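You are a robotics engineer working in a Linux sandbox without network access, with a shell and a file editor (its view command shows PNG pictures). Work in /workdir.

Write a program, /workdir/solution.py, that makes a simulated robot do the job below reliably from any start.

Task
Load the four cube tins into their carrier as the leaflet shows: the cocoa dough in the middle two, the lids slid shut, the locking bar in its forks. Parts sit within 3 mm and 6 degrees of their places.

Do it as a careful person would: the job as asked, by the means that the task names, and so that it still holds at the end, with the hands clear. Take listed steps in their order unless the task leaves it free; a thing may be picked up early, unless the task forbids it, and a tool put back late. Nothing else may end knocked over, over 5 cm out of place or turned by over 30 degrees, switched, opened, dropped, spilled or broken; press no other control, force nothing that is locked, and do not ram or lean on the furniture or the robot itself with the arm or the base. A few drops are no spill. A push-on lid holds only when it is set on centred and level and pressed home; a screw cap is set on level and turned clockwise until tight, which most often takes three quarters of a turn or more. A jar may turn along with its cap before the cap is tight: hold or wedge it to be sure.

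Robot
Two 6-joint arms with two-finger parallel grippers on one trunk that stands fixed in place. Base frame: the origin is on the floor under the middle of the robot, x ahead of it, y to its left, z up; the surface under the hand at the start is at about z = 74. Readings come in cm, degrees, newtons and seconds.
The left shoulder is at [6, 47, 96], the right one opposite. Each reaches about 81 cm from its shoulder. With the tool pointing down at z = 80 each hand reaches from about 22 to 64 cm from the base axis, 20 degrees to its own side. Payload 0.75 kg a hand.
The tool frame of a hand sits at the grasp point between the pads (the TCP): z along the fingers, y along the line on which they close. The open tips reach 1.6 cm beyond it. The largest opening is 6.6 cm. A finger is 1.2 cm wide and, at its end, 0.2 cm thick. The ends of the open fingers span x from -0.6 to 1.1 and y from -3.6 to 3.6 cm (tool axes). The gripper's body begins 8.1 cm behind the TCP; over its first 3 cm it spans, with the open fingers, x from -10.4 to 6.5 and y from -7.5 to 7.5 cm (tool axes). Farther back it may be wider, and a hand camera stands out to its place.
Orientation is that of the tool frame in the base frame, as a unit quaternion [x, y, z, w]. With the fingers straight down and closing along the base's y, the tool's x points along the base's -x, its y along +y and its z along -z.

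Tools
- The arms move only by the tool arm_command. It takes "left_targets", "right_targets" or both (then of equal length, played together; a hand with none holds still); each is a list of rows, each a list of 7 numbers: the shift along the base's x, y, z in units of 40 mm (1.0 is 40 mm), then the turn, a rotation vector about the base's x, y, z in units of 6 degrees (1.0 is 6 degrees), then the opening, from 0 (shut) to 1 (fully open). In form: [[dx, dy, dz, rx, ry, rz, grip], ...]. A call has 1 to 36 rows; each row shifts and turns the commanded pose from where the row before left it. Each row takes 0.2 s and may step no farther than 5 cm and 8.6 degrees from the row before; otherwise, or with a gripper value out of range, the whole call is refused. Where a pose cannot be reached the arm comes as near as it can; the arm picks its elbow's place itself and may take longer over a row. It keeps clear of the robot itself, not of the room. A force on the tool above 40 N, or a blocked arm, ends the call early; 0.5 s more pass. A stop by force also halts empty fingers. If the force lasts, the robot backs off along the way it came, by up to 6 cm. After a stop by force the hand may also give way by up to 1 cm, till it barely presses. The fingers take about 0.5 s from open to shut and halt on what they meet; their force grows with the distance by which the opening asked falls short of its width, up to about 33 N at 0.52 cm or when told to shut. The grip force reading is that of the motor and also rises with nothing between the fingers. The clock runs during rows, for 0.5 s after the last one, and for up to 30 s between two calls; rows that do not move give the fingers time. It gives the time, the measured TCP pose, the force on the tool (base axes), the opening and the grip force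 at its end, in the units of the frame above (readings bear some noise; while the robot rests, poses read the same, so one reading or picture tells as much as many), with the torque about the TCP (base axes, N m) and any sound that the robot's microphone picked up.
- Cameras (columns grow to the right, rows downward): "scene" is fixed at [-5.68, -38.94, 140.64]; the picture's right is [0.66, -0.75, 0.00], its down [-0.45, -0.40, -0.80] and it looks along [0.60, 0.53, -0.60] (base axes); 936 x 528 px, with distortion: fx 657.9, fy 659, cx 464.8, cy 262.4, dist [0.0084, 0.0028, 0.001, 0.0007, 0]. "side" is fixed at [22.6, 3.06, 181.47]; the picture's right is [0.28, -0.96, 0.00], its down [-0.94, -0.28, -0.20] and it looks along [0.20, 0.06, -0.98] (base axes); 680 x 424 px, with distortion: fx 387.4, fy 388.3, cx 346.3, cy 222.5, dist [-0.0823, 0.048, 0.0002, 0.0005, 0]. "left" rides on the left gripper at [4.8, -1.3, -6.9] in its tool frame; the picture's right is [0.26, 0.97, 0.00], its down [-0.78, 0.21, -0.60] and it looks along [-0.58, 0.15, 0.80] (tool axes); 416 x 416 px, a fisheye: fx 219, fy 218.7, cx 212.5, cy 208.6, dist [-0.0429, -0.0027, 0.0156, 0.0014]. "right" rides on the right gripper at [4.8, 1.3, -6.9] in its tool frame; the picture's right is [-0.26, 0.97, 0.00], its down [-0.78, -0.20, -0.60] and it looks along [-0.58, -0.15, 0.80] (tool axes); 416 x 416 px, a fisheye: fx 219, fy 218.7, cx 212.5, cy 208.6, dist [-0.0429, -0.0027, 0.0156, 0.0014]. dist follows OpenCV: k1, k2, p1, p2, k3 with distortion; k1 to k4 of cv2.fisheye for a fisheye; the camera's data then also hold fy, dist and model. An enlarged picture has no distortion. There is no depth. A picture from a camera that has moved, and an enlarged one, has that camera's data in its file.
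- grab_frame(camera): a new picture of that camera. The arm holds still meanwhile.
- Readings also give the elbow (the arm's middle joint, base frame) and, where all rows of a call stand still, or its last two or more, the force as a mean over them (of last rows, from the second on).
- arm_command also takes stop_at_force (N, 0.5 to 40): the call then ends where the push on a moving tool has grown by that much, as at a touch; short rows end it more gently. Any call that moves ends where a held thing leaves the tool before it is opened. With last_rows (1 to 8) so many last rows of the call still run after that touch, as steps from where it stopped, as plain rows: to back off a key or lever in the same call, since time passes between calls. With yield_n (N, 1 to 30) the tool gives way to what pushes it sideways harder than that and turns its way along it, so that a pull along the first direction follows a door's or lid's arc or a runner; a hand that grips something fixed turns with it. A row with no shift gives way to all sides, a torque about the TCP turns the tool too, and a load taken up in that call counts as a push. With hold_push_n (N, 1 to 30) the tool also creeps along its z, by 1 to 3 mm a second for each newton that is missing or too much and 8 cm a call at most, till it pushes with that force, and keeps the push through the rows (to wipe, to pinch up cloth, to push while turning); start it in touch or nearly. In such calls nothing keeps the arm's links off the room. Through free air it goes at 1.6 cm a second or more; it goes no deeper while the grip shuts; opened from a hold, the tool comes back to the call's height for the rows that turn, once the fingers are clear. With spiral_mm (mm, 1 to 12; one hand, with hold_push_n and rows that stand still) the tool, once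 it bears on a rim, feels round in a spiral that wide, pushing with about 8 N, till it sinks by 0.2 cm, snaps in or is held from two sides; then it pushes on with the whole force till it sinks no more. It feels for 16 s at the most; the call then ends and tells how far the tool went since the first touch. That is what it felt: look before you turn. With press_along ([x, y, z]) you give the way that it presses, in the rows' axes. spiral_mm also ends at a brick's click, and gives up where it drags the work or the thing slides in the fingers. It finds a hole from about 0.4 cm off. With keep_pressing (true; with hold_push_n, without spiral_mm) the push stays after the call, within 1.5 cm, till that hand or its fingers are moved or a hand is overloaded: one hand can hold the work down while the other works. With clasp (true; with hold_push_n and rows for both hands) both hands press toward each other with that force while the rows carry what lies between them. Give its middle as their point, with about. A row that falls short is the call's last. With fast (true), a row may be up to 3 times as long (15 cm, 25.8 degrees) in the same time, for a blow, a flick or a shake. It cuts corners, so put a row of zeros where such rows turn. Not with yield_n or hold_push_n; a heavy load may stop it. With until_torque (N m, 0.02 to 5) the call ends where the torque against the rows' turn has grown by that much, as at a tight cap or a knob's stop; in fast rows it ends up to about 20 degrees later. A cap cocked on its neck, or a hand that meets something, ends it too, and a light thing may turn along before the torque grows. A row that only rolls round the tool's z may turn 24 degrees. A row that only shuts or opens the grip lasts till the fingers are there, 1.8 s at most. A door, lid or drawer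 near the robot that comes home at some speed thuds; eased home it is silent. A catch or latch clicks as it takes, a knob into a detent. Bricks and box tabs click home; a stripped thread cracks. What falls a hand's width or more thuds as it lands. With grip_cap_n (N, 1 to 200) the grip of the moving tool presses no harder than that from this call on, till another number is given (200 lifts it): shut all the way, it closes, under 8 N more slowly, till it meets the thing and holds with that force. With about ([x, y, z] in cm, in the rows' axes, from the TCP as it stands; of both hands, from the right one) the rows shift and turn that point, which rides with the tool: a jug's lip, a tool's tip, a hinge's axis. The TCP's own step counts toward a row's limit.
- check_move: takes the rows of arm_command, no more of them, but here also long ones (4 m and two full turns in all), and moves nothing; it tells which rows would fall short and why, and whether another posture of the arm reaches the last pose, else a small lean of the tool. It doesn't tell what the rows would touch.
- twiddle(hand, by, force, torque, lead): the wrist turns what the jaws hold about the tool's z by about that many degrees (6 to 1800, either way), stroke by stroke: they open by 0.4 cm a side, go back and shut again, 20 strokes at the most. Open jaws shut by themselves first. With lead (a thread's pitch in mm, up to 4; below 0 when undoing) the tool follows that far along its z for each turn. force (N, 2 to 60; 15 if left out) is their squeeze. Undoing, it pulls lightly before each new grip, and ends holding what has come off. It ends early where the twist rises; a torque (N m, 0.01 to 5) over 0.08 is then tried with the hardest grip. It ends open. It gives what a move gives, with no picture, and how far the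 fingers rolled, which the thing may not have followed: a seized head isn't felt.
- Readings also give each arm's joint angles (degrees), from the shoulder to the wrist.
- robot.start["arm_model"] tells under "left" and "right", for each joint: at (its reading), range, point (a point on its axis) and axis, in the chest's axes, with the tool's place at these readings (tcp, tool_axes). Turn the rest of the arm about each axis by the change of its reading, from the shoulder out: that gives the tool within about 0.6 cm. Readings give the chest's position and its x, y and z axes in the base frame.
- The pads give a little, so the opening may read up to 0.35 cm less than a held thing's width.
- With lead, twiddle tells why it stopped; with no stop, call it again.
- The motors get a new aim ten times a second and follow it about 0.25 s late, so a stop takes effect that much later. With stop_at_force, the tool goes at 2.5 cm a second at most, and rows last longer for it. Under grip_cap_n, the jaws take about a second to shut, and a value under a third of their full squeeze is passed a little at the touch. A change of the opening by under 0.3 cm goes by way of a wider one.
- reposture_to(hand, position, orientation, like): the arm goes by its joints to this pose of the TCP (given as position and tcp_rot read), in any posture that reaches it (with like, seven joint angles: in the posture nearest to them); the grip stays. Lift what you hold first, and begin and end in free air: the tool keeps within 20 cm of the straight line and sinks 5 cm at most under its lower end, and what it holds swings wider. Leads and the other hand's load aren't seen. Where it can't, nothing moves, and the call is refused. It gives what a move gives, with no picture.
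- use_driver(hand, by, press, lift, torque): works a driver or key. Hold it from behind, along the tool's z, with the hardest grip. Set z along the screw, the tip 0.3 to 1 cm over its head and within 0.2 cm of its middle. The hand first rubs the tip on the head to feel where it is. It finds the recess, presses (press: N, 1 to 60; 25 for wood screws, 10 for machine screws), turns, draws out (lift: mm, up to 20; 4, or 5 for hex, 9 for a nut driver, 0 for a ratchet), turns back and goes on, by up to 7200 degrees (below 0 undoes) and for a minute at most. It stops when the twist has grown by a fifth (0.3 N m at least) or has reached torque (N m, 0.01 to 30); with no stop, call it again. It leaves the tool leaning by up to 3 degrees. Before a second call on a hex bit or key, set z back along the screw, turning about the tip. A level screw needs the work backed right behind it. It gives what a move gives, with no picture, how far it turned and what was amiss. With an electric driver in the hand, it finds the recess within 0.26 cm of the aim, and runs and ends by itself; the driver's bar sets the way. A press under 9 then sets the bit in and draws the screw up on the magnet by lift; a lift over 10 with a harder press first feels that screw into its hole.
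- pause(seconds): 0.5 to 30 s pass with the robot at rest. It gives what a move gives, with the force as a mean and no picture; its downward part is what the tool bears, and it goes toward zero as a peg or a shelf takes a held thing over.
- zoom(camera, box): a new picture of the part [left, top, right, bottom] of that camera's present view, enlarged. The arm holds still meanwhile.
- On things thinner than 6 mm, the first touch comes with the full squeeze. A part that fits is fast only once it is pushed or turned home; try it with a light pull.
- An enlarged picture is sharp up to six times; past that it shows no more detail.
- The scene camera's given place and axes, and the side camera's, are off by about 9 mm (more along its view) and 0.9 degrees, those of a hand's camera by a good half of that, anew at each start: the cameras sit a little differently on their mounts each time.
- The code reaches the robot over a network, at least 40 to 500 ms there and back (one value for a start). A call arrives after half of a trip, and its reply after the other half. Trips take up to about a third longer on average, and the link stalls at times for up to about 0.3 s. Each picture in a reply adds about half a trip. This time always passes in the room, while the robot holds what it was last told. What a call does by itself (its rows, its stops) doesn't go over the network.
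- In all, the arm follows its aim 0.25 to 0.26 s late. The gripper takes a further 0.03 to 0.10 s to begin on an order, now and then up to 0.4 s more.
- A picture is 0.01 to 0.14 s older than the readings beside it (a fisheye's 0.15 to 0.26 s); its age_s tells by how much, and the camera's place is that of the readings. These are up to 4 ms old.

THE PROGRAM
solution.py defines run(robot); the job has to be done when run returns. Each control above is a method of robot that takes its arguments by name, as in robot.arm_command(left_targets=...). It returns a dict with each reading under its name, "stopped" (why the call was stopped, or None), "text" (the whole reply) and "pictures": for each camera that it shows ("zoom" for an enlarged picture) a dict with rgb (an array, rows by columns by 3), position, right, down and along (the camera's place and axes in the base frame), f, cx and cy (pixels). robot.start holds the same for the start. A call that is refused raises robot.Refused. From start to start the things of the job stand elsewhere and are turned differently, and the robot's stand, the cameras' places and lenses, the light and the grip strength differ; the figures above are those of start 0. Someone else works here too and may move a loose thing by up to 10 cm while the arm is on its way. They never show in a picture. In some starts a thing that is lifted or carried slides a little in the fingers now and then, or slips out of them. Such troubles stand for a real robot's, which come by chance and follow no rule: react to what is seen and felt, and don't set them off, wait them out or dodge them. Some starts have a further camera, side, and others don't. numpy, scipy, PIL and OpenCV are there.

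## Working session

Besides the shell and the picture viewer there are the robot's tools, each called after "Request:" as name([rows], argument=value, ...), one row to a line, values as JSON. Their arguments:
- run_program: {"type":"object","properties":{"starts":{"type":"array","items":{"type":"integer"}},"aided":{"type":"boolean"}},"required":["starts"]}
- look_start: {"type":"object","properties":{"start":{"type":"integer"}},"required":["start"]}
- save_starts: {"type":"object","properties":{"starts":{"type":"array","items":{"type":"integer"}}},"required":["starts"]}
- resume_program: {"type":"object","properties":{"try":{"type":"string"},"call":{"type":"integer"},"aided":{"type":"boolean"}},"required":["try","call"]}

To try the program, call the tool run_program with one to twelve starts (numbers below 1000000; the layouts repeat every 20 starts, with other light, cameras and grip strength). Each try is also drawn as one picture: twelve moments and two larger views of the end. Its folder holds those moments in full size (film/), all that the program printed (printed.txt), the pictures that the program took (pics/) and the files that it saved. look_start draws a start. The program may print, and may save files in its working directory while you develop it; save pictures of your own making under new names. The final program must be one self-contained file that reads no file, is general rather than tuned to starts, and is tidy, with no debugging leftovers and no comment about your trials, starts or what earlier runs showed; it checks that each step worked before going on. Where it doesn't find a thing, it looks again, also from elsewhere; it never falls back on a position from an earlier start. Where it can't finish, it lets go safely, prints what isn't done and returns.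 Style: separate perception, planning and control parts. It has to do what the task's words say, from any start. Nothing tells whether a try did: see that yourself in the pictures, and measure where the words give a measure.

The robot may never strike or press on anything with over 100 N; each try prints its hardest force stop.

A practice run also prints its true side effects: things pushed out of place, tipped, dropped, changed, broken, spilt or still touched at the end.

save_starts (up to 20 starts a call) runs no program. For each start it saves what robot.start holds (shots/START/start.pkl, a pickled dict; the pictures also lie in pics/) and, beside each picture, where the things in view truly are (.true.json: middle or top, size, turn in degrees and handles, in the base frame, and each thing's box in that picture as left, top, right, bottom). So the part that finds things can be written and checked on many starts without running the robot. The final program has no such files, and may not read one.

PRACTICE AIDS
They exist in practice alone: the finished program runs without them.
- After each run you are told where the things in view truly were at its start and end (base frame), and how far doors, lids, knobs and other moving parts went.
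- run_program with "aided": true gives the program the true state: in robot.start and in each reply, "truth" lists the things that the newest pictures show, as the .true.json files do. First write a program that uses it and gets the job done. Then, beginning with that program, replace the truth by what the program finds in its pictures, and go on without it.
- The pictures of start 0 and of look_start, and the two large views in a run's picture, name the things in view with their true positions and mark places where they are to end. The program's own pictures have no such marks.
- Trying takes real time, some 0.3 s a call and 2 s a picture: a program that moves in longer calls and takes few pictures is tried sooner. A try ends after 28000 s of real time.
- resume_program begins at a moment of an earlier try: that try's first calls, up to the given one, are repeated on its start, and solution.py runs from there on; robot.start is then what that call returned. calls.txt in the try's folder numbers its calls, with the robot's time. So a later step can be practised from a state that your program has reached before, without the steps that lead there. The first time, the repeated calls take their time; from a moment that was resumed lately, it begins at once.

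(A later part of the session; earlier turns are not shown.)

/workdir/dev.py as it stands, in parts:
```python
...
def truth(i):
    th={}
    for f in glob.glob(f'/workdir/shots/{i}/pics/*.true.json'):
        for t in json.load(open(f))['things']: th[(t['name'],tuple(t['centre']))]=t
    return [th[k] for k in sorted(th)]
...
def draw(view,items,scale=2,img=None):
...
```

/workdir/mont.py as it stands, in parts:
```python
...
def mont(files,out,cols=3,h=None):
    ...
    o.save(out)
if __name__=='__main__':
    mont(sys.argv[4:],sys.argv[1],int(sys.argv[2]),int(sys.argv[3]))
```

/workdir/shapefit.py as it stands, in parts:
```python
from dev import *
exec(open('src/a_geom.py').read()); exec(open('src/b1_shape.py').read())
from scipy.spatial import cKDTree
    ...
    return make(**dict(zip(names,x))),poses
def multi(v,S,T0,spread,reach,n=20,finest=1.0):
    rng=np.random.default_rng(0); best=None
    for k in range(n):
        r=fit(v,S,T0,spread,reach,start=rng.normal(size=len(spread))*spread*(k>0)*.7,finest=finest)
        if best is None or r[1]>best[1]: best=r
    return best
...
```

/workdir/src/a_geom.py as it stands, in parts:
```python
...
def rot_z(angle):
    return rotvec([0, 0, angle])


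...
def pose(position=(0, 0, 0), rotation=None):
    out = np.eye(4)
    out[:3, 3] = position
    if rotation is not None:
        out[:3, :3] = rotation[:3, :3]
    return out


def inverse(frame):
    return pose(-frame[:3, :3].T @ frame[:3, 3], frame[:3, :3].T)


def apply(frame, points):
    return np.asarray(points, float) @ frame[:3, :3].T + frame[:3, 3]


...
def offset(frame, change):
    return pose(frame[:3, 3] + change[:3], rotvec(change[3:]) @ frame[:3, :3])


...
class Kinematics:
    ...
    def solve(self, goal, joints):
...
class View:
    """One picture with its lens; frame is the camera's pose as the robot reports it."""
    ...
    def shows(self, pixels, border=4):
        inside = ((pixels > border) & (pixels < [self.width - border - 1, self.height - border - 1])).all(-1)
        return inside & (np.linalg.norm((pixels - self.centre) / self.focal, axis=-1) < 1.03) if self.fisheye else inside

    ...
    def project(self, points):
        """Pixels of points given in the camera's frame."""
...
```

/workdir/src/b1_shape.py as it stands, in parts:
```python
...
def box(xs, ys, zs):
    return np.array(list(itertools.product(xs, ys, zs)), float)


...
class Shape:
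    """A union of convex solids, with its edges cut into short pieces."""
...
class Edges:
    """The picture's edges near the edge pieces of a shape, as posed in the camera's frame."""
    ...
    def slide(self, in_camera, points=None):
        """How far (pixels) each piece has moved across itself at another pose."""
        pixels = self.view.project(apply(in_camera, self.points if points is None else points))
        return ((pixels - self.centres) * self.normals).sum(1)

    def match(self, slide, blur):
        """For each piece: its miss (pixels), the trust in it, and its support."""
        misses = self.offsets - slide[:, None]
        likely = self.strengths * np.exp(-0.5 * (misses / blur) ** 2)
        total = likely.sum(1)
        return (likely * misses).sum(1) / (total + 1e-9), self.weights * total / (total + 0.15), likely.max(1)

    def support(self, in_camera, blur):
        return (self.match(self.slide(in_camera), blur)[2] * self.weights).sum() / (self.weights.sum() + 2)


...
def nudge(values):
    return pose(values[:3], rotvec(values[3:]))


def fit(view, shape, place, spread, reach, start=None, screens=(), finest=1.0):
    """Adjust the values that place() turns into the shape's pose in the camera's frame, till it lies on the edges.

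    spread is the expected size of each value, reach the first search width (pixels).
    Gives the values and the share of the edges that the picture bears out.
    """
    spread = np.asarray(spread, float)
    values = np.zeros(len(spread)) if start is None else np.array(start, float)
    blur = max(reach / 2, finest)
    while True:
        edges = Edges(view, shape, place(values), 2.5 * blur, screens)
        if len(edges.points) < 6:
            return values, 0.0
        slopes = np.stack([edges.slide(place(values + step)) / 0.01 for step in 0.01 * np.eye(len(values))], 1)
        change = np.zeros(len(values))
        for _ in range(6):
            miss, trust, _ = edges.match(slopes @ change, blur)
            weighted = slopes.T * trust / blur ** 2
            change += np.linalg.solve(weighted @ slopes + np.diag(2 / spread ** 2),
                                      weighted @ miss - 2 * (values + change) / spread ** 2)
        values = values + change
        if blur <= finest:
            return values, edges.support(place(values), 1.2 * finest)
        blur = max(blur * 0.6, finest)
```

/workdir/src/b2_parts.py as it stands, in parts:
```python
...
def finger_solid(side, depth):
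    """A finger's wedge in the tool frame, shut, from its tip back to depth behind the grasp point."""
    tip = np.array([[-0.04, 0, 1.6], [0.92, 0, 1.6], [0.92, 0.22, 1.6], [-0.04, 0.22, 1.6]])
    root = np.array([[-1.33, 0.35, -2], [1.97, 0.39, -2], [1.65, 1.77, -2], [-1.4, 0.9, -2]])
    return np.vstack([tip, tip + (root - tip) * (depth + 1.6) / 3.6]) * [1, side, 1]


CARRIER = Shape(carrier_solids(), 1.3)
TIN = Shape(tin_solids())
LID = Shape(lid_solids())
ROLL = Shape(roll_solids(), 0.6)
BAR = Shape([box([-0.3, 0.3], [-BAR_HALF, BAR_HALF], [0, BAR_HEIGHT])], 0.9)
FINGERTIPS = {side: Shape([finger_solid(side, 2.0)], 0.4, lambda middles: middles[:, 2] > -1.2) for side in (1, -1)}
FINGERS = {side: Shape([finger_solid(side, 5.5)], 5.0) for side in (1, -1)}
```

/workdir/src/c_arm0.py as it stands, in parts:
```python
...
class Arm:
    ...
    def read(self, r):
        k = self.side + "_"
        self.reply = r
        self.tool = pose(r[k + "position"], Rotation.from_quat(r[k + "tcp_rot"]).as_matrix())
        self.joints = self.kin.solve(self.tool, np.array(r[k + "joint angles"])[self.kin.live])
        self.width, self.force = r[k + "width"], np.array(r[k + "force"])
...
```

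Request:
run_program(starts=[2,3,7,10,12,15], aided=true)

```text
start 2: the program ran to its end; ended at 33 s after 23 calls; force stops 0; side effects: none; picture: runs/010_start2/film.png
truly, at the start (base frame, cm): tin carrier middle [57.6, 17.1, 77.2], turned -98.0 degrees; cube tin middle [43.0, 39.6, 76.7], turned -119.0 degrees; frozen plain dough roll middle [44.8, 29.1, 76.4], turned -97.0 degrees; sliding lid middle [42.1, -1.3, 75.4], turned -93.0 degrees; cube tin middle [39.8, 50.1, 76.7], turned -54.0 degrees; frozen cocoa dough roll middle [43.1, 15.2, 76.4], turned -27.0 degrees; sliding lid middle [38.9, -16.7, 75.4], turned -88.0 degrees; cube tin middle [65.0, 45.0, 76.7], turned -110.0 degrees; frozen cocoa dough roll middle [42.2, 8.3, 76.4], turned 43.0 degrees; sliding lid middle [54.0, -6.7, 75.4], turned -98.0 degrees; cube tin middle [56.2, 44.0, 76.7], turned -88.0 degrees; frozen plain dough roll middle [43.9, 22.1, 76.4], turned 113.0 degrees; sliding lid middle [65.7, -14.7, 75.4], turned -112.0 degrees; locking bar middle [71.0, 22.9, 74.8], turned -95.0 degrees; dough tray middle [43.5, 18.7, 74.4], turned -97.0 degrees; valve cage middle [46.5, -28.5, 75.5], turned -90.0 degrees
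truly, at the end (base frame, cm): tin carrier middle [57.6, 17.1, 77.2], turned -98.0 degrees; cube tin middle [43.0, 39.6, 76.7], turned -119.0 degrees; frozen plain dough roll middle [44.8, 29.1, 76.4], turned -97.0 degrees; sliding lid middle [42.1, -1.3, 75.4], turned -93.0 degrees; cube tin middle [39.8, 50.1, 76.7], turned -54.0 degrees; frozen cocoa dough roll middle [43.1, 15.2, 76.4], turned -27.0 degrees; sliding lid middle [38.9, -16.7, 75.4], turned -88.0 degrees; cube tin middle [65.0, 45.0, 76.7], turned -110.0 degrees; frozen cocoa dough roll middle [42.2, 8.3, 76.4], turned 43.0 degrees; sliding lid middle [54.0, -6.7, 75.4], turned -98.0 degrees; cube tin middle [56.2, 44.0, 76.7], turned -88.0 degrees; frozen plain dough roll middle [43.9, 22.1, 76.4], turned 113.0 degrees; sliding lid middle [65.7, -14.7, 75.4], turned -112.0 degrees; locking bar middle [71.0, 22.9, 74.8], turned -95.0 degrees; dough tray middle [43.5, 18.7, 74.4], turned -97.0 degrees; hopper lid middle [57.5, -28.2, 75.6], turned -90.0 degrees

start 3: the program ran to its end; ended at 33 s after 23 calls; force stops 0; side effects: none; picture: runs/010_start3/film.png
truly, at the start (base frame, cm): tin carrier middle [60.1, 17.8, 77.2], turned -92.0 degrees; cube tin middle [42.3, 39.4, 76.7], turned -87.0 degrees; frozen plain dough roll middle [44.5, 29.6, 76.4], turned -91.0 degrees; sliding lid middle [46.5, -6.1, 75.4], turned -94.0 degrees; cube tin middle [42.9, 52.2, 76.7], turned -97.0 degrees; frozen cocoa dough roll middle [44.3, 15.6, 76.4], turned -21.0 degrees; sliding lid middle [41.6, -16.0, 75.4], turned -57.0 degrees; cube tin middle [65.0, 44.5, 76.7], turned -75.0 degrees; frozen cocoa dough roll middle [44.2, 8.6, 76.4], turned 49.0 degrees; sliding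 lid middle [59.7, -6.0, 75.4], turned -120.0 degrees; cube tin middle [62.3, 53.9, 76.7], turned -90.0 degrees; frozen plain dough roll middle [44.4, 22.6, 76.4], turned 119.0 degrees; sliding lid middle [55.6, -17.4, 75.4], turned -112.0 degrees; locking bar middle [68.3, 19.8, 74.8], turned -87.0 degrees; valve cage middle [46.5, -28.5, 75.5], turned -90.0 degrees; valve ball middle [48.5, -36.1, 75.5], turned -90.0 degrees
truly, at the end (base frame, cm): tin carrier middle [60.1, 17.8, 77.2], turned -92.0 degrees; cube tin middle [42.3, 39.4, 76.7], turned -87.0 degrees; frozen plain dough roll middle [44.5, 29.6, 76.4], turned -91.0 degrees; sliding lid middle [46.5, -6.1, 75.4], turned -94.0 degrees; cube tin middle [42.9, 52.2, 76.7], turned -97.0 degrees; frozen cocoa dough roll middle [44.3, 15.6, 76.4], turned -21.0 degrees; sliding lid middle [41.6, -16.0, 75.4], turned -57.0 degrees; cube tin middle [65.0, 44.5, 76.7], turned -75.0 degrees; frozen cocoa dough roll middle [44.2, 8.6, 76.4], turned 49.0 degrees; sliding lid middle [59.7, -6.0, 75.4], turned -120.0 degrees; cube tin middle [62.3, 53.9, 76.7], turned -90.0 degrees; frozen plain dough roll middle [44.4, 22.6, 76.4], turned 119.0 degrees; sliding lid middle [55.6, -17.4, 75.4], turned -112.0 degrees; locking bar middle [68.3, 19.8, 74.8], turned -87.0 degrees; dough tray middle [44.3, 19.1, 74.4], turned -91.0 degrees; hopper lid middle [57.5, -28.2, 75.6], turned -90.0 degrees

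start 7: the program ran to its end; ended at 32 s after 23 calls; force stops 0; side effects: none; picture: runs/010_start7/film.png
truly, at the start (base frame, cm): tin carrier middle [62.2, 17.7, 77.2], turned -89.0 degrees; cube tin middle [48.3, 39.2, 76.7], turned -101.0 degrees; frozen plain dough roll middle [40.2, 30.0, 76.4], turned -92.0 degrees; sliding lid middle [50.5, 3.6, 75.4], turned -106.0 degrees; cube tin middle [38.6, 41.0, 76.7], turned -61.0 degrees; frozen cocoa dough roll middle [39.8, 16.0, 76.4], turned -22.0 degrees; sliding lid middle [46.6, -20.6, 75.4], turned -95.0 degrees; cube tin middle [59.8, 39.6, 76.7], turned -90.0 degrees; frozen cocoa dough roll middle [39.5, 9.0, 76.4], turned 48.0 degrees; sliding lid middle [47.9, -7.1, 75.4], turned -102.0 degrees; cube tin middle [60.0, 50.0, 76.7], turned -116.0 degrees; frozen plain dough roll middle [40.0, 23.0, 76.4], turned 118.0 degrees; sliding lid middle [63.6, -13.4, 75.4], turned -103.0 degrees; locking bar middle [70.5, 17.0, 74.8], turned -90.0 degrees; dough tray middle [39.9, 19.5, 74.4], turned -92.0 degrees; valve cage middle [46.5, -28.5, 75.5], turned -90.0 degrees
truly, at the end (base frame, cm): tin carrier middle [62.2, 17.7, 77.2], turned -89.0 degrees; cube tin middle [48.3, 39.2, 76.7], turned -101.0 degrees; frozen plain dough roll middle [40.2, 30.0, 76.4], turned -92.0 degrees; sliding lid middle [50.5, 3.6, 75.4], turned -106.0 degrees; cube tin middle [38.6, 41.0, 76.7], turned -61.0 degrees; frozen cocoa dough roll middle [39.8, 16.0, 76.4], turned -22.0 degrees; sliding lid middle [46.6, -20.6, 75.4], turned -95.0 degrees; cube tin middle [59.8, 39.6, 76.7], turned -90.0 degrees; frozen cocoa dough roll middle [39.5, 9.0, 76.4], turned 48.0 degrees; sliding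 lid middle [47.9, -7.1, 75.4], turned -102.0 degrees; cube tin middle [60.0, 50.0, 76.7], turned -116.0 degrees; frozen plain dough roll middle [40.0, 23.0, 76.4], turned 118.0 degrees; sliding lid middle [63.6, -13.4, 75.4], turned -103.0 degrees; locking bar middle [70.5, 17.0, 74.8], turned -90.0 degrees; dough tray middle [39.9, 19.5, 74.4], turned -92.0 degrees; hopper lid middle [57.5, -28.2, 75.6], turned -90.0 degrees

start 10: the program ran to its end; ended at 34 s after 23 calls; force stops 0; side effects: none; picture: runs/010_start10/film.png
truly, at the start (base frame, cm): tin carrier middle [60.3, 17.3, 77.2], turned -83.0 degrees; cube tin middle [39.6, 37.8, 76.7], turned -88.0 degrees; frozen plain dough roll middle [43.3, 27.7, 76.4], turned -104.0 degrees; sliding lid middle [48.4, -5.6, 75.4], turned -89.0 degrees; cube tin middle [48.2, 38.6, 76.7], turned -85.0 degrees; frozen cocoa dough roll middle [40.0, 14.1, 76.4], turned -34.0 degrees; sliding lid middle [46.6, -17.0, 75.4], turned -117.0 degrees; cube tin middle [63.4, 40.8, 76.7], turned -103.0 degrees; frozen cocoa dough roll middle [38.4, 7.3, 76.4], turned 36.0 degrees; sliding lid middle [56.7, -5.6, 75.4], turned -91.0 degrees; cube tin middle [69.7, 49.7, 76.7], turned -100.0 degrees; frozen plain dough roll middle [41.7, 20.9, 76.4], turned 106.0 degrees; sliding lid middle [57.6, -14.7, 75.4], turned -74.0 degrees; locking bar middle [70.3, 15.2, 74.8], turned -90.0 degrees; dough tray middle [40.8, 17.5, 74.4], turned -104.0 degrees; valve cage middle [46.5, -28.5, 75.5], turned -90.0 degrees
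truly, at the end (base frame, cm): tin carrier middle [60.3, 17.3, 77.2], turned -83.0 degrees; cube tin middle [39.6, 37.8, 76.7], turned -88.0 degrees; frozen plain dough roll middle [43.3, 27.7, 76.4], turned -104.0 degrees; sliding lid middle [48.4, -5.6, 75.4], turned -89.0 degrees; cube tin middle [48.2, 38.6, 76.7], turned -85.0 degrees; frozen cocoa dough roll middle [40.0, 14.1, 76.4], turned -34.0 degrees; sliding lid middle [46.6, -17.0, 75.4], turned -117.0 degrees; cube tin middle [63.4, 40.8, 76.7], turned -103.0 degrees; frozen cocoa dough roll middle [38.4, 7.3, 76.4], turned 36.0 degrees; sliding lid middle [56.7, -5.6, 75.4], turned -91.0 degrees; cube tin middle [69.7, 49.7, 76.7], turned -100.0 degrees; frozen plain dough roll middle [41.7, 20.9, 76.4], turned 106.0 degrees; sliding lid middle [57.6, -14.7, 75.4], turned -74.0 degrees; locking bar middle [70.3, 15.2, 74.8], turned -90.0 degrees; dough tray middle [40.8, 17.5, 74.4], turned -104.0 degrees; hopper lid middle [57.5, -28.2, 75.6], turned -90.0 degrees

start 12: the program ran to its end; ended at 32 s after 23 calls; force stops 0; side effects: none; picture: runs/010_start12/film.png
truly, at the start (base frame, cm): tin carrier middle [59.6, 16.8, 77.2], turned -91.0 degrees; cube tin middle [43.5, 40.2, 76.7], turned -82.0 degrees; frozen plain dough roll middle [45.2, 29.9, 76.4], turned -105.0 degrees; sliding lid middle [38.5, -1.6, 75.4], turned -98.0 degrees; cube tin middle [45.7, 53.0, 76.7], turned -126.0 degrees; frozen cocoa dough roll middle [41.6, 16.4, 76.4], turned -35.0 degrees; sliding lid middle [45.8, -12.3, 75.4], turned -116.0 degrees; cube tin middle [52.4, 40.6, 76.7], turned -97.0 degrees; frozen cocoa dough roll middle [39.8, 9.6, 76.4], turned 35.0 degrees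; sliding lid middle [60.7, -6.2, 75.4], turned -78.0 degrees; cube tin middle [56.3, 53.9, 76.7], turned -72.0 degrees; frozen plain dough roll middle [43.4, 23.1, 76.4], turned 105.0 degrees; sliding lid middle [57.6, -16.7, 75.4], turned -62.0 degrees; locking bar middle [70.0, 22.9, 74.8], turned -89.0 degrees; dough tray middle [42.5, 19.8, 74.4], turned -105.0 degrees; valve cage middle [46.5, -28.5, 75.5], turned -90.0 degrees
truly, at the end (base frame, cm): tin carrier middle [59.6, 16.8, 77.2], turned -91.0 degrees; cube tin middle [43.5, 40.2, 76.7], turned -82.0 degrees; frozen plain dough roll middle [45.2, 29.9, 76.4], turned -105.0 degrees; sliding lid middle [38.5, -1.6, 75.4], turned -98.0 degrees; cube tin middle [45.7, 53.0, 76.7], turned -126.0 degrees; frozen cocoa dough roll middle [41.6, 16.4, 76.4], turned -35.0 degrees; sliding lid middle [45.8, -12.3, 75.4], turned -116.0 degrees; cube tin middle [52.4, 40.6, 76.7], turned -97.0 degrees; frozen cocoa dough roll middle [39.8, 9.6, 76.4], turned 35.0 degrees; sliding lid middle [60.7, -6.2, 75.4], turned -78.0 degrees; cube tin middle [56.3, 53.9, 76.7], turned -72.0 degrees; frozen plain dough roll middle [43.4, 23.1, 76.4], turned 105.0 degrees; sliding lid middle [57.6, -16.7, 75.4], turned -62.0 degrees; locking bar middle [70.0, 22.9, 74.8], turned -89.0 degrees; dough tray middle [42.5, 19.8, 74.4], turned -105.0 degrees; hopper lid middle [57.5, -28.2, 75.6], turned -90.0 degrees

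start 15: the program ran to its end; ended at 37 s after 23 calls; force stops 0; side effects: none; picture: runs/010_start15/film.png
truly, at the start (base frame, cm): tin carrier middle [56.3, 17.4, 77.2], turned -85.0 degrees; cube tin middle [42.8, 36.2, 76.7], turned -80.0 degrees; frozen plain dough roll middle [42.4, 25.0, 76.4], turned -102.0 degrees; sliding lid middle [43.3, -6.9, 75.4], turned -96.0 degrees; cube tin middle [47.7, 52.1, 76.7], turned -124.0 degrees; frozen cocoa dough roll middle [39.4, 11.3, 76.4], turned -32.0 degrees; sliding lid middle [40.5, -17.1, 75.4], turned -121.0 degrees; cube tin middle [65.6, 43.6, 76.7], turned -70.0 degrees; frozen cocoa dough roll middle [37.9, 4.5, 76.4], turned 38.0 degrees; sliding lid middle [55.9, -6.8, 75.4], turned -88.0 degrees; cube tin middle [58.6, 52.9, 76.7], turned -64.0 degrees; frozen plain dough roll middle [40.9, 18.1, 76.4], turned 108.0 degrees; sliding lid middle [54.8, -15.6, 75.4], turned -95.0 degrees; locking bar middle [67.1, 12.6, 74.8], turned -84.0 degrees; feed cup middle [25.0, 89.0, 76.5], turned -90.0 degrees; spray gun body middle [38.5, 103.5, 78.6], turned -90.0 degrees
truly, at the end (base frame, cm): tin carrier middle [56.3, 17.4, 77.2], turned -85.0 degrees; cube tin middle [42.8, 36.2, 76.7], turned -80.0 degrees; frozen plain dough roll middle [42.4, 25.0, 76.4], turned -102.0 degrees; sliding lid middle [43.3, -6.9, 75.4], turned -96.0 degrees; cube tin middle [47.7, 52.1, 76.7], turned -124.0 degrees; frozen cocoa dough roll middle [39.4, 11.3, 76.4], turned -32.0 degrees; sliding lid middle [40.5, -17.1, 75.4], turned -121.0 degrees; cube tin middle [65.6, 43.6, 76.7], turned -70.0 degrees; frozen cocoa dough roll middle [37.9, 4.5, 76.4], turned 38.0 degrees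; sliding lid middle [55.9, -6.8, 75.4], turned -88.0 degrees; cube tin middle [58.6, 52.9, 76.7], turned -64.0 degrees; frozen plain dough roll middle [40.9, 18.1, 76.4], turned 108.0 degrees; sliding lid middle [54.8, -15.6, 75.4], turned -95.0 degrees; locking bar middle [67.1, 12.6, 74.8], turned -84.0 degrees; dough tray middle [40.1, 14.7, 74.4], turned -102.0 degrees; hopper lid middle [57.5, -28.2, 75.6], turned -90.0 degrees
```

```bash
cd /workdir && cat > t13.py <<'EOF'
from shapefit import *
exec(open('src/b2_parts.py').read())
ims=[];zs=[]
for n in (2,15,10,12,3,7):
    st,log,z,T=pickle.load(open(f'runs/010_start{n}/log.pkl','rb'))
    if n in(15,10): ims+=[l['pic']['rgb'][:280][::-1,::-1].copy() for l in log]+[np.zeros((280,416,3),np.uint8)]
    v=View(z); zs.append(draw(v,[(Shape([box([-10.4,6.5],[-7.5,7.5],[-11.1,-8.1]),box([4.3,5.3],[-1.8,-.8],[-7.4,-6.4])]),inverse(v.frame)@T)],1))
mont(ims,'pics/m.png',4); mont(zs,'pics/m2.png',3,330)
print(log[0]['truth'][:2])
EOF
python3 t13.py
```

```text
[{'name': 'tin carrier', 'centre': [62.2, 17.7, 77.2], 'size': [34.4, 8.7, 6.4], 'yaw': -89.0, 'tilt': 0, 'foot_top_z': [74.0, 80.4]}, {'name': 'cube tin', 'centre': [48.3, 39.2, 76.7], 'size': [5.9, 5.9, 5.4], 'yaw': -101.0, 'tilt': 0, 'foot_top_z': [74.0, 79.4]}]
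```

View /workdir/pics/m.png

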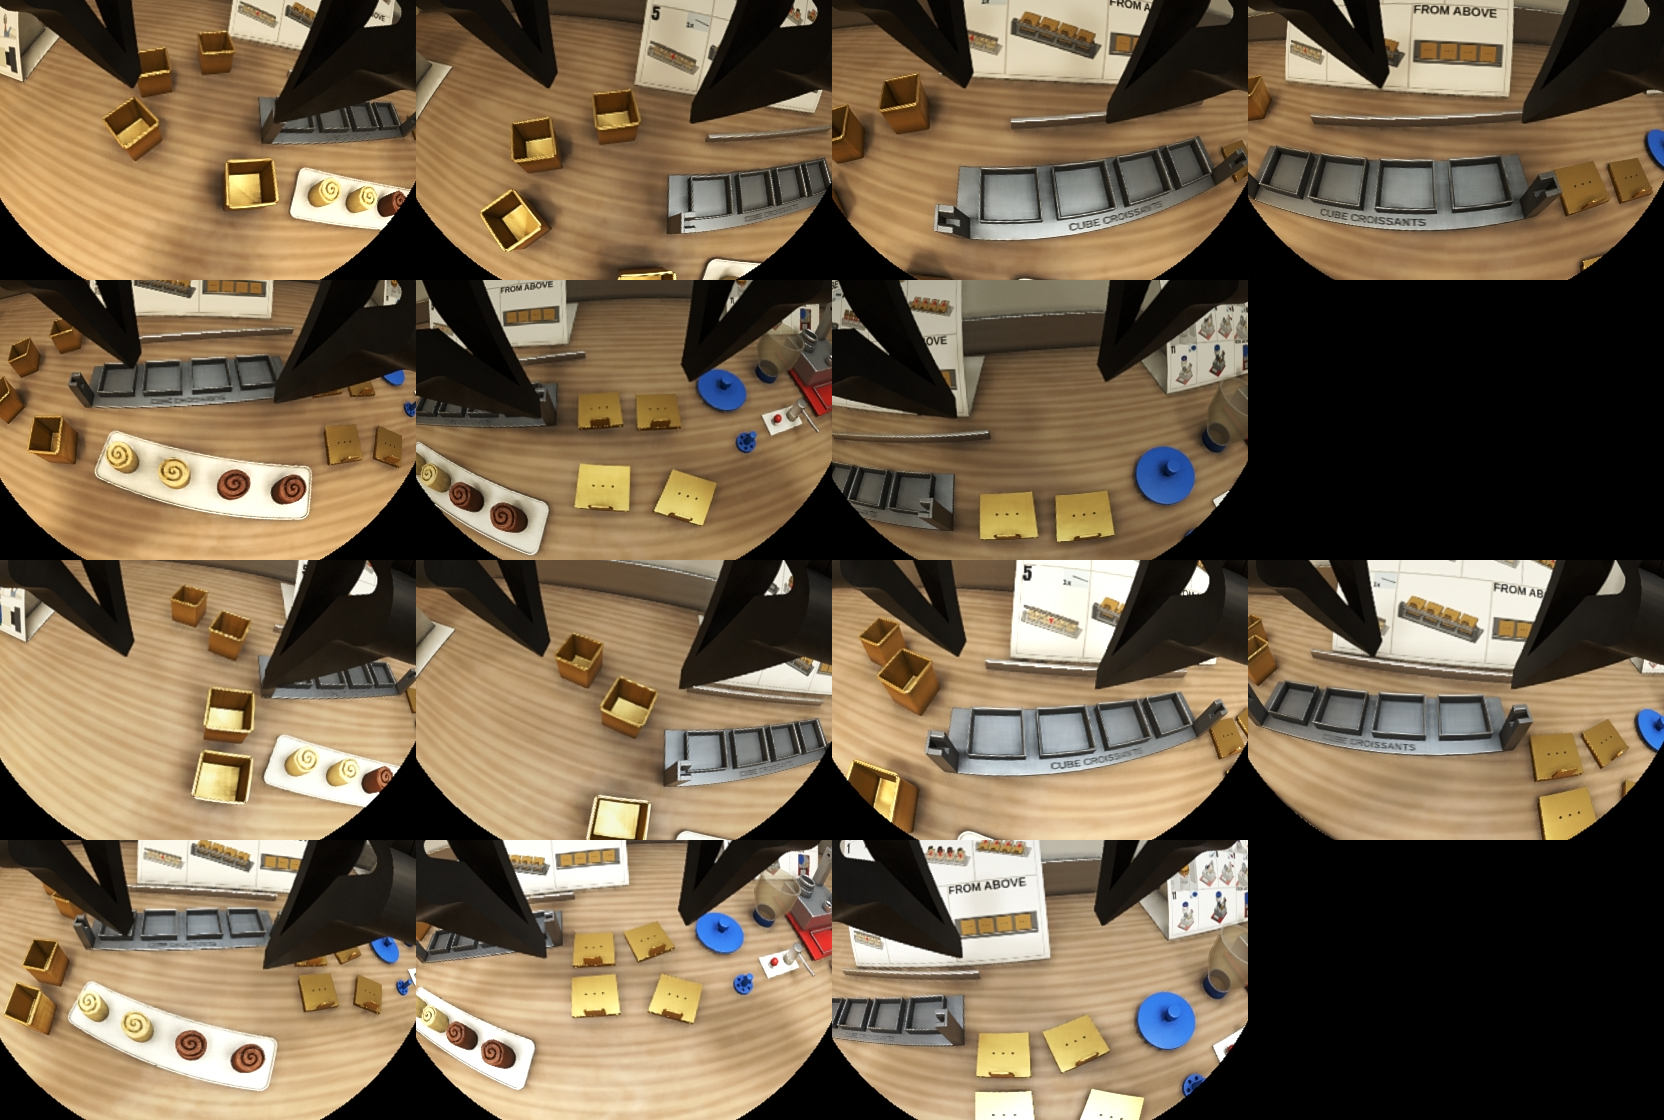

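View /workdir/pics/m2.png

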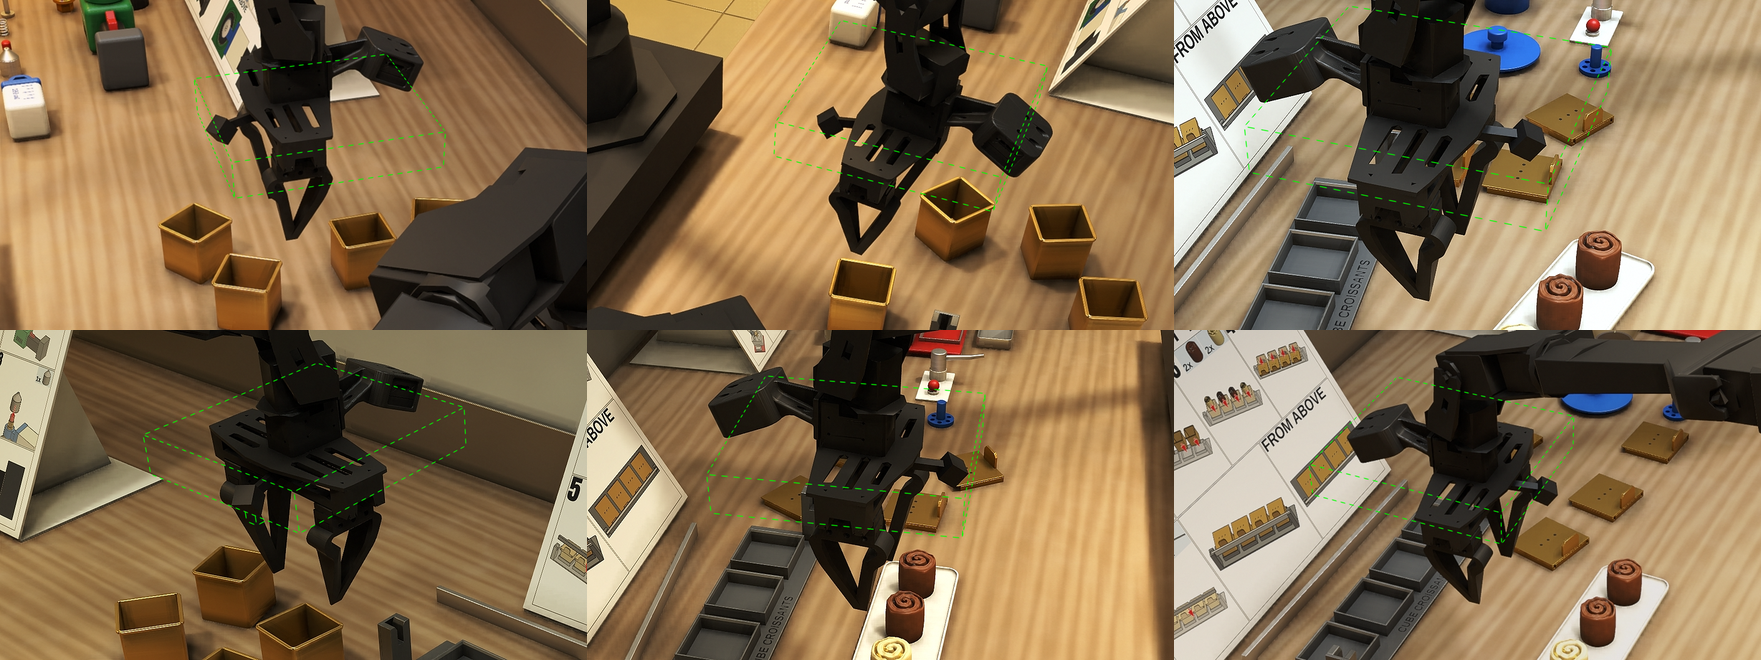

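```bash
cd /workdir && python3 - <<'EOF'
s=open('src/b1_shape.py').read()
i=s.index('def fit(')
s=s[:i]+'''def fit(shape, looks, spread, reach, start=None, finest=1.0):
    """Adjust some values till the shape lies on the edges of one or more pictures.

    Each look is (view, place, screens): place turns the values into the shape's pose in that camera's frame, and
    screens may hide it. spread is the expected size of each value, reach the first search width (pixels).
    Gives the values and the share of the edges that the pictures bear out.
    """
    spread = np.asarray(spread, float)
    values = np.zeros(len(spread)) if start is None else np.array(start, float)
    steps = 0.01 * np.eye(len(values))
    blur = max(reach / 2, finest)
    while True:
        found = [(Edges(view, shape, place(values), 2.5 * blur, screens), place) for view, place, screens in looks]
        if min(len(edges.points) for edges, _ in found) < 6:
            return values, 0.0
        slopes = [np.stack([edges.slide(place(values + step)) / 0.01 for step in steps], 1) for edges, place in found]
        change = np.zeros(len(values))
        for _ in range(6):
            stiffness, pull = np.diag(2 / spread ** 2), -2 * (values + change) / spread ** 2
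            for (edges, _), slope in zip(found, slopes):
                miss, trust, _ = edges.match(slope @ change, blur)
                weighted = slope.T * trust / blur ** 2
                stiffness, pull = stiffness + weighted @ slope, pull + weighted @ miss
            change += np.linalg.solve(stiffness, pull)
        values = values + change
        if blur <= finest:
            return values, float(np.mean([edges.support(place(values), 1.2 * finest) for edges, place in found]))
        blur = max(blur * 0.6, finest)
'''
open('src/b1_shape.py','w').write(s)
s=open('src/b2_parts.py').read()
i=s.index('FINGERTIPS')
s=s[:i]+'''FINGERS = {side: Shape([finger_solid(side, 5.5)], 5.0) for side in (1, -1)}
'''
open('src/b2_parts.py','w').write(s)
s=open('shapefit.py').read()
s=s.replace('r=fit(v,S,T0,spread','r=fit(S,[(v,T0,screens)],spread').replace('n=20,finest=1.0','n=20,finest=1.0,screens=()')
open('shapefit.py','w').write(s)
EOF
cat > t14.py <<'EOF'
from shapefit import *
import copy,time
exec(open('src/b2_parts.py').read())
np.set_printoptions(precision=2,floatmode='fixed',sign=' ')
def camera_mount(view, reading, width):
    tips = Shape([finger_solid(side, 2.0) + [0, side * width / 2, 0] for side in (1, -1)], 0.4, lambda middles: middles[:, 2] > -1.2)
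    tips.smooth[:] = True
    nominal = inverse(view.frame) @ reading
    def place(values): return nudge(values) @ nominal
    shadow = copy.copy(view)
    shadow.tones = np.log(cv2.GaussianBlur(np.clip(view.rgb.max(2, keepdims=True), 45, 70).repeat(3, 2).astype(np.float32), (0, 0), 0.7))
    spread = [0.3, 0.3, 0.5, 0.4, 0.4, 0.4]
    values, s0 = fit(tips, [(shadow, place, ())], spread, 40, finest=2.0)
    values, s = fit(tips, [(view, place, ())], spread, 4, values)
    return inverse(place(values)),values,s0,s
if __name__=='__main__':
  out={}
  for n in (2,15,10,12,3,7):
    st,log,z,T=pickle.load(open(f'runs/010_start{n}/log.pkl','rb'))
    tr=truth(n); fr=lambda t: pose([*t['centre'][:2],t['foot_top_z'][0]],rot_z(t['yaw']+90))
    C=[fr(t) for t in tr if t['name']=='tin carrier'][0]
    for side in('left','right'):
        R=[camera_mount(View(l['pic']),l['reading'],l['width']) for l in log if l['side']==side]
        print(n,side,np.mean([r[1] for r in R],0),np.std([r[1] for r in R],0),np.array([r[3] for r in R]))
        M=max(R,key=lambda r:r[3])[0]
        for k,l in enumerate(log):
            if l['side']!=side: continue
            v=View(l['pic']); pl=lambda e: inverse(offset(l['reading'],e)@M)@C
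            sc=[(FINGERS[s],inverse(M)@pose([0,s*l['width']/2,0])) for s in(1,-1)]
            e,sup=multi(v,CARRIER,pl,np.array([.7,.7,.7,4,4,4.]),14,30,screens=sc)
            print('   ',k,e,round(sup,2)); l['M']=M; l['e']=e; l['sup']=sup
    out[n]=log
  pickle.dump(out,open('survey.pkl','wb'))
EOF
time python3 t14.py
```

```text
2 left [-0.08  0.05 -0.14 -0.17 -0.08  0.33] [ 0.02  0.01  0.02  0.01  0.02  0.03] [ 0.89  0.90  0.89  0.90  0.84]
    0 [ 0.11  0.09  0.17  1.05  0.69 -0.92] 0.66
    1 [-0.01  0.04  0.65  1.50  0.33 -1.05] 0.75
    2 [ 0.37 -0.24  0.46  1.89  1.12 -1.24] 0.74
    3 [ 0.23  0.10  0.41  0.89  0.45 -1.33] 0.74
    4 [ 0.15  0.32  0.37  0.91 -0.25 -1.42] 0.73
2 right [-0.21 -0.10 -0.91 -0.00  0.05 -0.29] [ 0.01  0.03  0.03  0.06  0.07  0.19] [ 0.80  0.93]
    5 [ 0.54  0.20 -0.04 -4.59 -1.71 -2.00] 0.73
    6 [ 0.50 -0.07  0.37 -3.66 -0.43 -1.82] 0.75
15 left [-0.10  0.25  0.16 -0.13 -0.07  0.35] [ 0.02  0.01  0.02  0.02  0.01  0.02] [ 0.92  0.93  0.92  0.92  0.92]
    0 [ 0.15  0.17  0.25  0.15  3.04 -4.43] 0.77
    1 [ 0.32  0.08  0.37  0.44  3.17 -5.03] 0.78
    2 [ 0.24  0.21  0.07  1.80  2.68 -4.46] 0.74
    3 [ 0.55  0.84 -0.10  2.36  2.73 -4.26] 0.77
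    4 [ 0.47  0.76  0.20  1.63  2.77 -4.75] 0.79
15 right [ 0.26 -0.19 -0.42  0.04  0.11 -0.27] [ 0.01  0.02  0.04  0.01  0.01  0.06] [ 0.89  0.92]
    5 [ 0.28  0.47  0.35 -2.64 -3.16 -0.61] 0.75
    6 [ 0.23  0.31  0.50 -2.52 -2.85 -0.41] 0.78
10 left [ 0.33 -0.04  0.45  0.12  0.11 -0.57] [ 0.02  0.05  0.02  0.01  0.02  0.07] [ 0.85  0.90  0.90  0.91  0.81]
    0 [ 0.30  0.25  0.21 -1.21 -0.55 -1.13] 0.76
    1 [ 0.08 -0.03  0.70 -0.14 -1.03 -1.41] 0.72
    2 [ 0.28 -0.15  0.45 -0.61  0.36 -1.19] 0.78
    3 [-0.06  0.13  0.40 -1.02  0.67 -1.93] 0.78
    4 [-0.04  0.16  0.42 -1.51  0.59 -1.82] 0.75
10 right [ 0.16  0.44  0.28 -0.16  0.03  0.07] [ 0.00  0.01  0.00  0.04  0.01  0.12] [ 0.90  0.93]
    5 [ 0.48 -0.14 -0.09 -0.60  0.41 -0.40] 0.74
    6 [-0.03 -0.01  0.07 -0.78  0.64 -1.14] 0.77
12 left [ 0.00  0.05  0.74 -0.01 -0.03  0.18] [ 0.01  0.02  0.03  0.01  0.01  0.03] [ 0.88  0.92  0.92  0.92  0.90]
    0 [ 0.39  0.16  0.11  1.17 -0.85 -4.53] 0.72
    1 [-0.03 -0.06  0.53  2.16 -1.09 -4.09] 0.78
    2 [ 0.20 -0.38  0.39  1.89 -1.03 -4.05] 0.77
    3 [ 0.07 -0.20  0.47  1.05 -1.53 -4.46] 0.76
    4 [ 0.17 -0.08  0.49  0.21 -1.50 -4.68] 0.76
12 right [ 0.76  0.04  0.20  0.02  0.19  0.09] [ 0.01  0.01  0.03  0.00  0.01  0.06] [ 0.92  0.92]
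    5 [ 0.47 -0.09  0.29 -2.66 -1.95  0.88] 0.67
    6 [ 0.25 -0.09  0.45 -2.92 -1.27  0.51] 0.74
3 left [ 0.48 -0.32 -0.02  0.10  0.08  0.16] [ 0.01  0.02  0.02  0.01  0.01  0.03] [ 0.92  0.92  0.91  0.91  0.87]
    0 [ 0.49 -0.58 -0.74  1.08 -0.30 -1.98] 0.46
    1 [ 0.04 -0.04  0.51  3.64 -0.25 -5.61] 0.78
    2 [ 0.28 -0.29  0.30  3.73 -0.52 -5.82] 0.77
    3 [ 0.31 -0.05  0.42  3.21 -1.19 -5.51] 0.78
    4 [ 0.30  0.20  0.29  2.07 -1.48 -5.90] 0.74
3 right [-0.11 -0.03  0.05 -0.05  0.01 -0.34] [ 0.01  0.04  0.01  0.02  0.01  0.04] [ 0.89  0.92]
    5 [ 0.10  0.09  0.25 -0.67  0.24 -0.18] 0.65
    6 [ 0.20 -0.19  0.43 -0.51  0.33  0.27] 0.73
7 left [-0.66  0.05 -0.78  0.00 -0.20 -0.26] [ 0.01  0.01  0.01  0.01  0.01  0.05] [ 0.93  0.93  0.93  0.93  0.90]
    0 [ 0.02  0.06  0.39 -0.94  0.17  0.25] 0.77
    1 [ 0.29  0.07  0.46 -0.74  0.24 -0.35] 0.8
    2 [ 0.31 -0.08  0.28 -0.95  1.00 -0.19] 0.79
    3 [ 0.04  0.25  0.39 -1.52  1.36 -0.79] 0.77
    4 [ 0.08  0.14  0.32 -1.46  1.11 -0.22] 0.74
7 right [ 0.26  0.24  0.27 -0.08  0.09 -0.26] [ 0.02  0.00  0.02  0.01  0.00  0.03] [ 0.93  0.93]
    5 [ 0.09  0.10 -0.10  2.78  1.28 -2.74] 0.74
    6 [ 0.02 -0.02 -0.00  3.03  1.51 -2.53] 0.78
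real	0m24.003s
user	0m24.168s
sys	0m0.144s
```

```bash
cd /workdir && cat > t15.py <<'EOF'
from shapefit import *
exec(open('src/b2_parts.py').read())
np.set_printoptions(precision=2,floatmode='fixed',sign=' ')
D=pickle.load(open('survey.pkl','rb'))
SH={'tin carrier':CARRIER,'cube tin':TIN,'sliding lid':LID,'frozen plain dough roll':ROLL,'frozen cocoa dough roll':ROLL,'locking bar':BAR}
fr=lambda t: pose([*t['centre'][:2],t['foot_top_z'][0]],rot_z(t['yaw']+90))
ims=[];res={}
for n,log in D.items():
    for k,l in enumerate(log):
        if l['sup']<.6: continue
        v=View(l['pic']); M=l['M']; e=l['e']
        sc=[(FINGERS[s],inverse(M)@pose([0,s*l['width']/2,0])) for s in(1,-1)]
        eye=offset(l['reading'],e)@M; items=[]
        for t in truth(n):
            if t['name'] not in SH: continue
            S=SH[t['name']]; pl=lambda x: inverse(eye)@offset(fr(t),[x[0],x[1],x[3],0,0,x[2]])
            if not v.shows(v.project(apply(pl(np.zeros(4)),S.corners))).all() or np.linalg.norm(pl(np.zeros(4))[:3,3])>36: continue
            x,s=multi(v,S,pl,np.array([.5,.5,2,.5]),6,4,screens=sc); items.append((S,pl(x)))
            d=fr(t)[:3,3]+[0,0,t['size'][2]/2]-eye[:3,3]
            res.setdefault(t['name'],[]).append(np.r_[x,s,100*np.dot([x[0],x[1],x[3]],d)/(d@d)])
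        if n==7 and k in(1,2,4,5): ims.append(draw(v,items,3)[:600][::-1,::-1].copy())
for k,r in res.items(): print(k,len(r),np.median(r,0),np.std(r,0))
mont([i[:,150:1100] for i in ims],'pics/m.png',2)
EOF
time python3 t15.py
```

```text
cube tin 30 [ 0.15  0.15 -0.03 -0.15  0.68  0.85] [ 0.14  0.14  0.33  0.18  0.04  0.69]
frozen plain dough roll 21 [-0.04  0.05 -0.00 -0.02  0.67  0.04] [ 0.06  0.08  0.01  0.15  0.03  0.37]
locking bar 12 [ 0.01 -0.05  0.25 -0.20  0.75  0.40] [ 0.07  0.09  0.42  0.07  0.06  0.35]
sliding lid 36 [ 0.05 -0.05 -0.03 -0.10  0.75  0.43] [ 0.17  0.13  0.42  0.19  0.05  0.66]
frozen cocoa dough roll 19 [-0.01  0.09 -0.00  0.12  0.76 -0.44] [ 0.09  0.11  0.00  0.13  0.01  0.41]
tin carrier 5 [ 0.00 -0.00  0.00 -0.00  0.78  0.01] [ 0.00  0.00  0.01  0.00  0.01  0.02]
real	0m3.769s
user	0m3.853s
sys	0m0.104s
```

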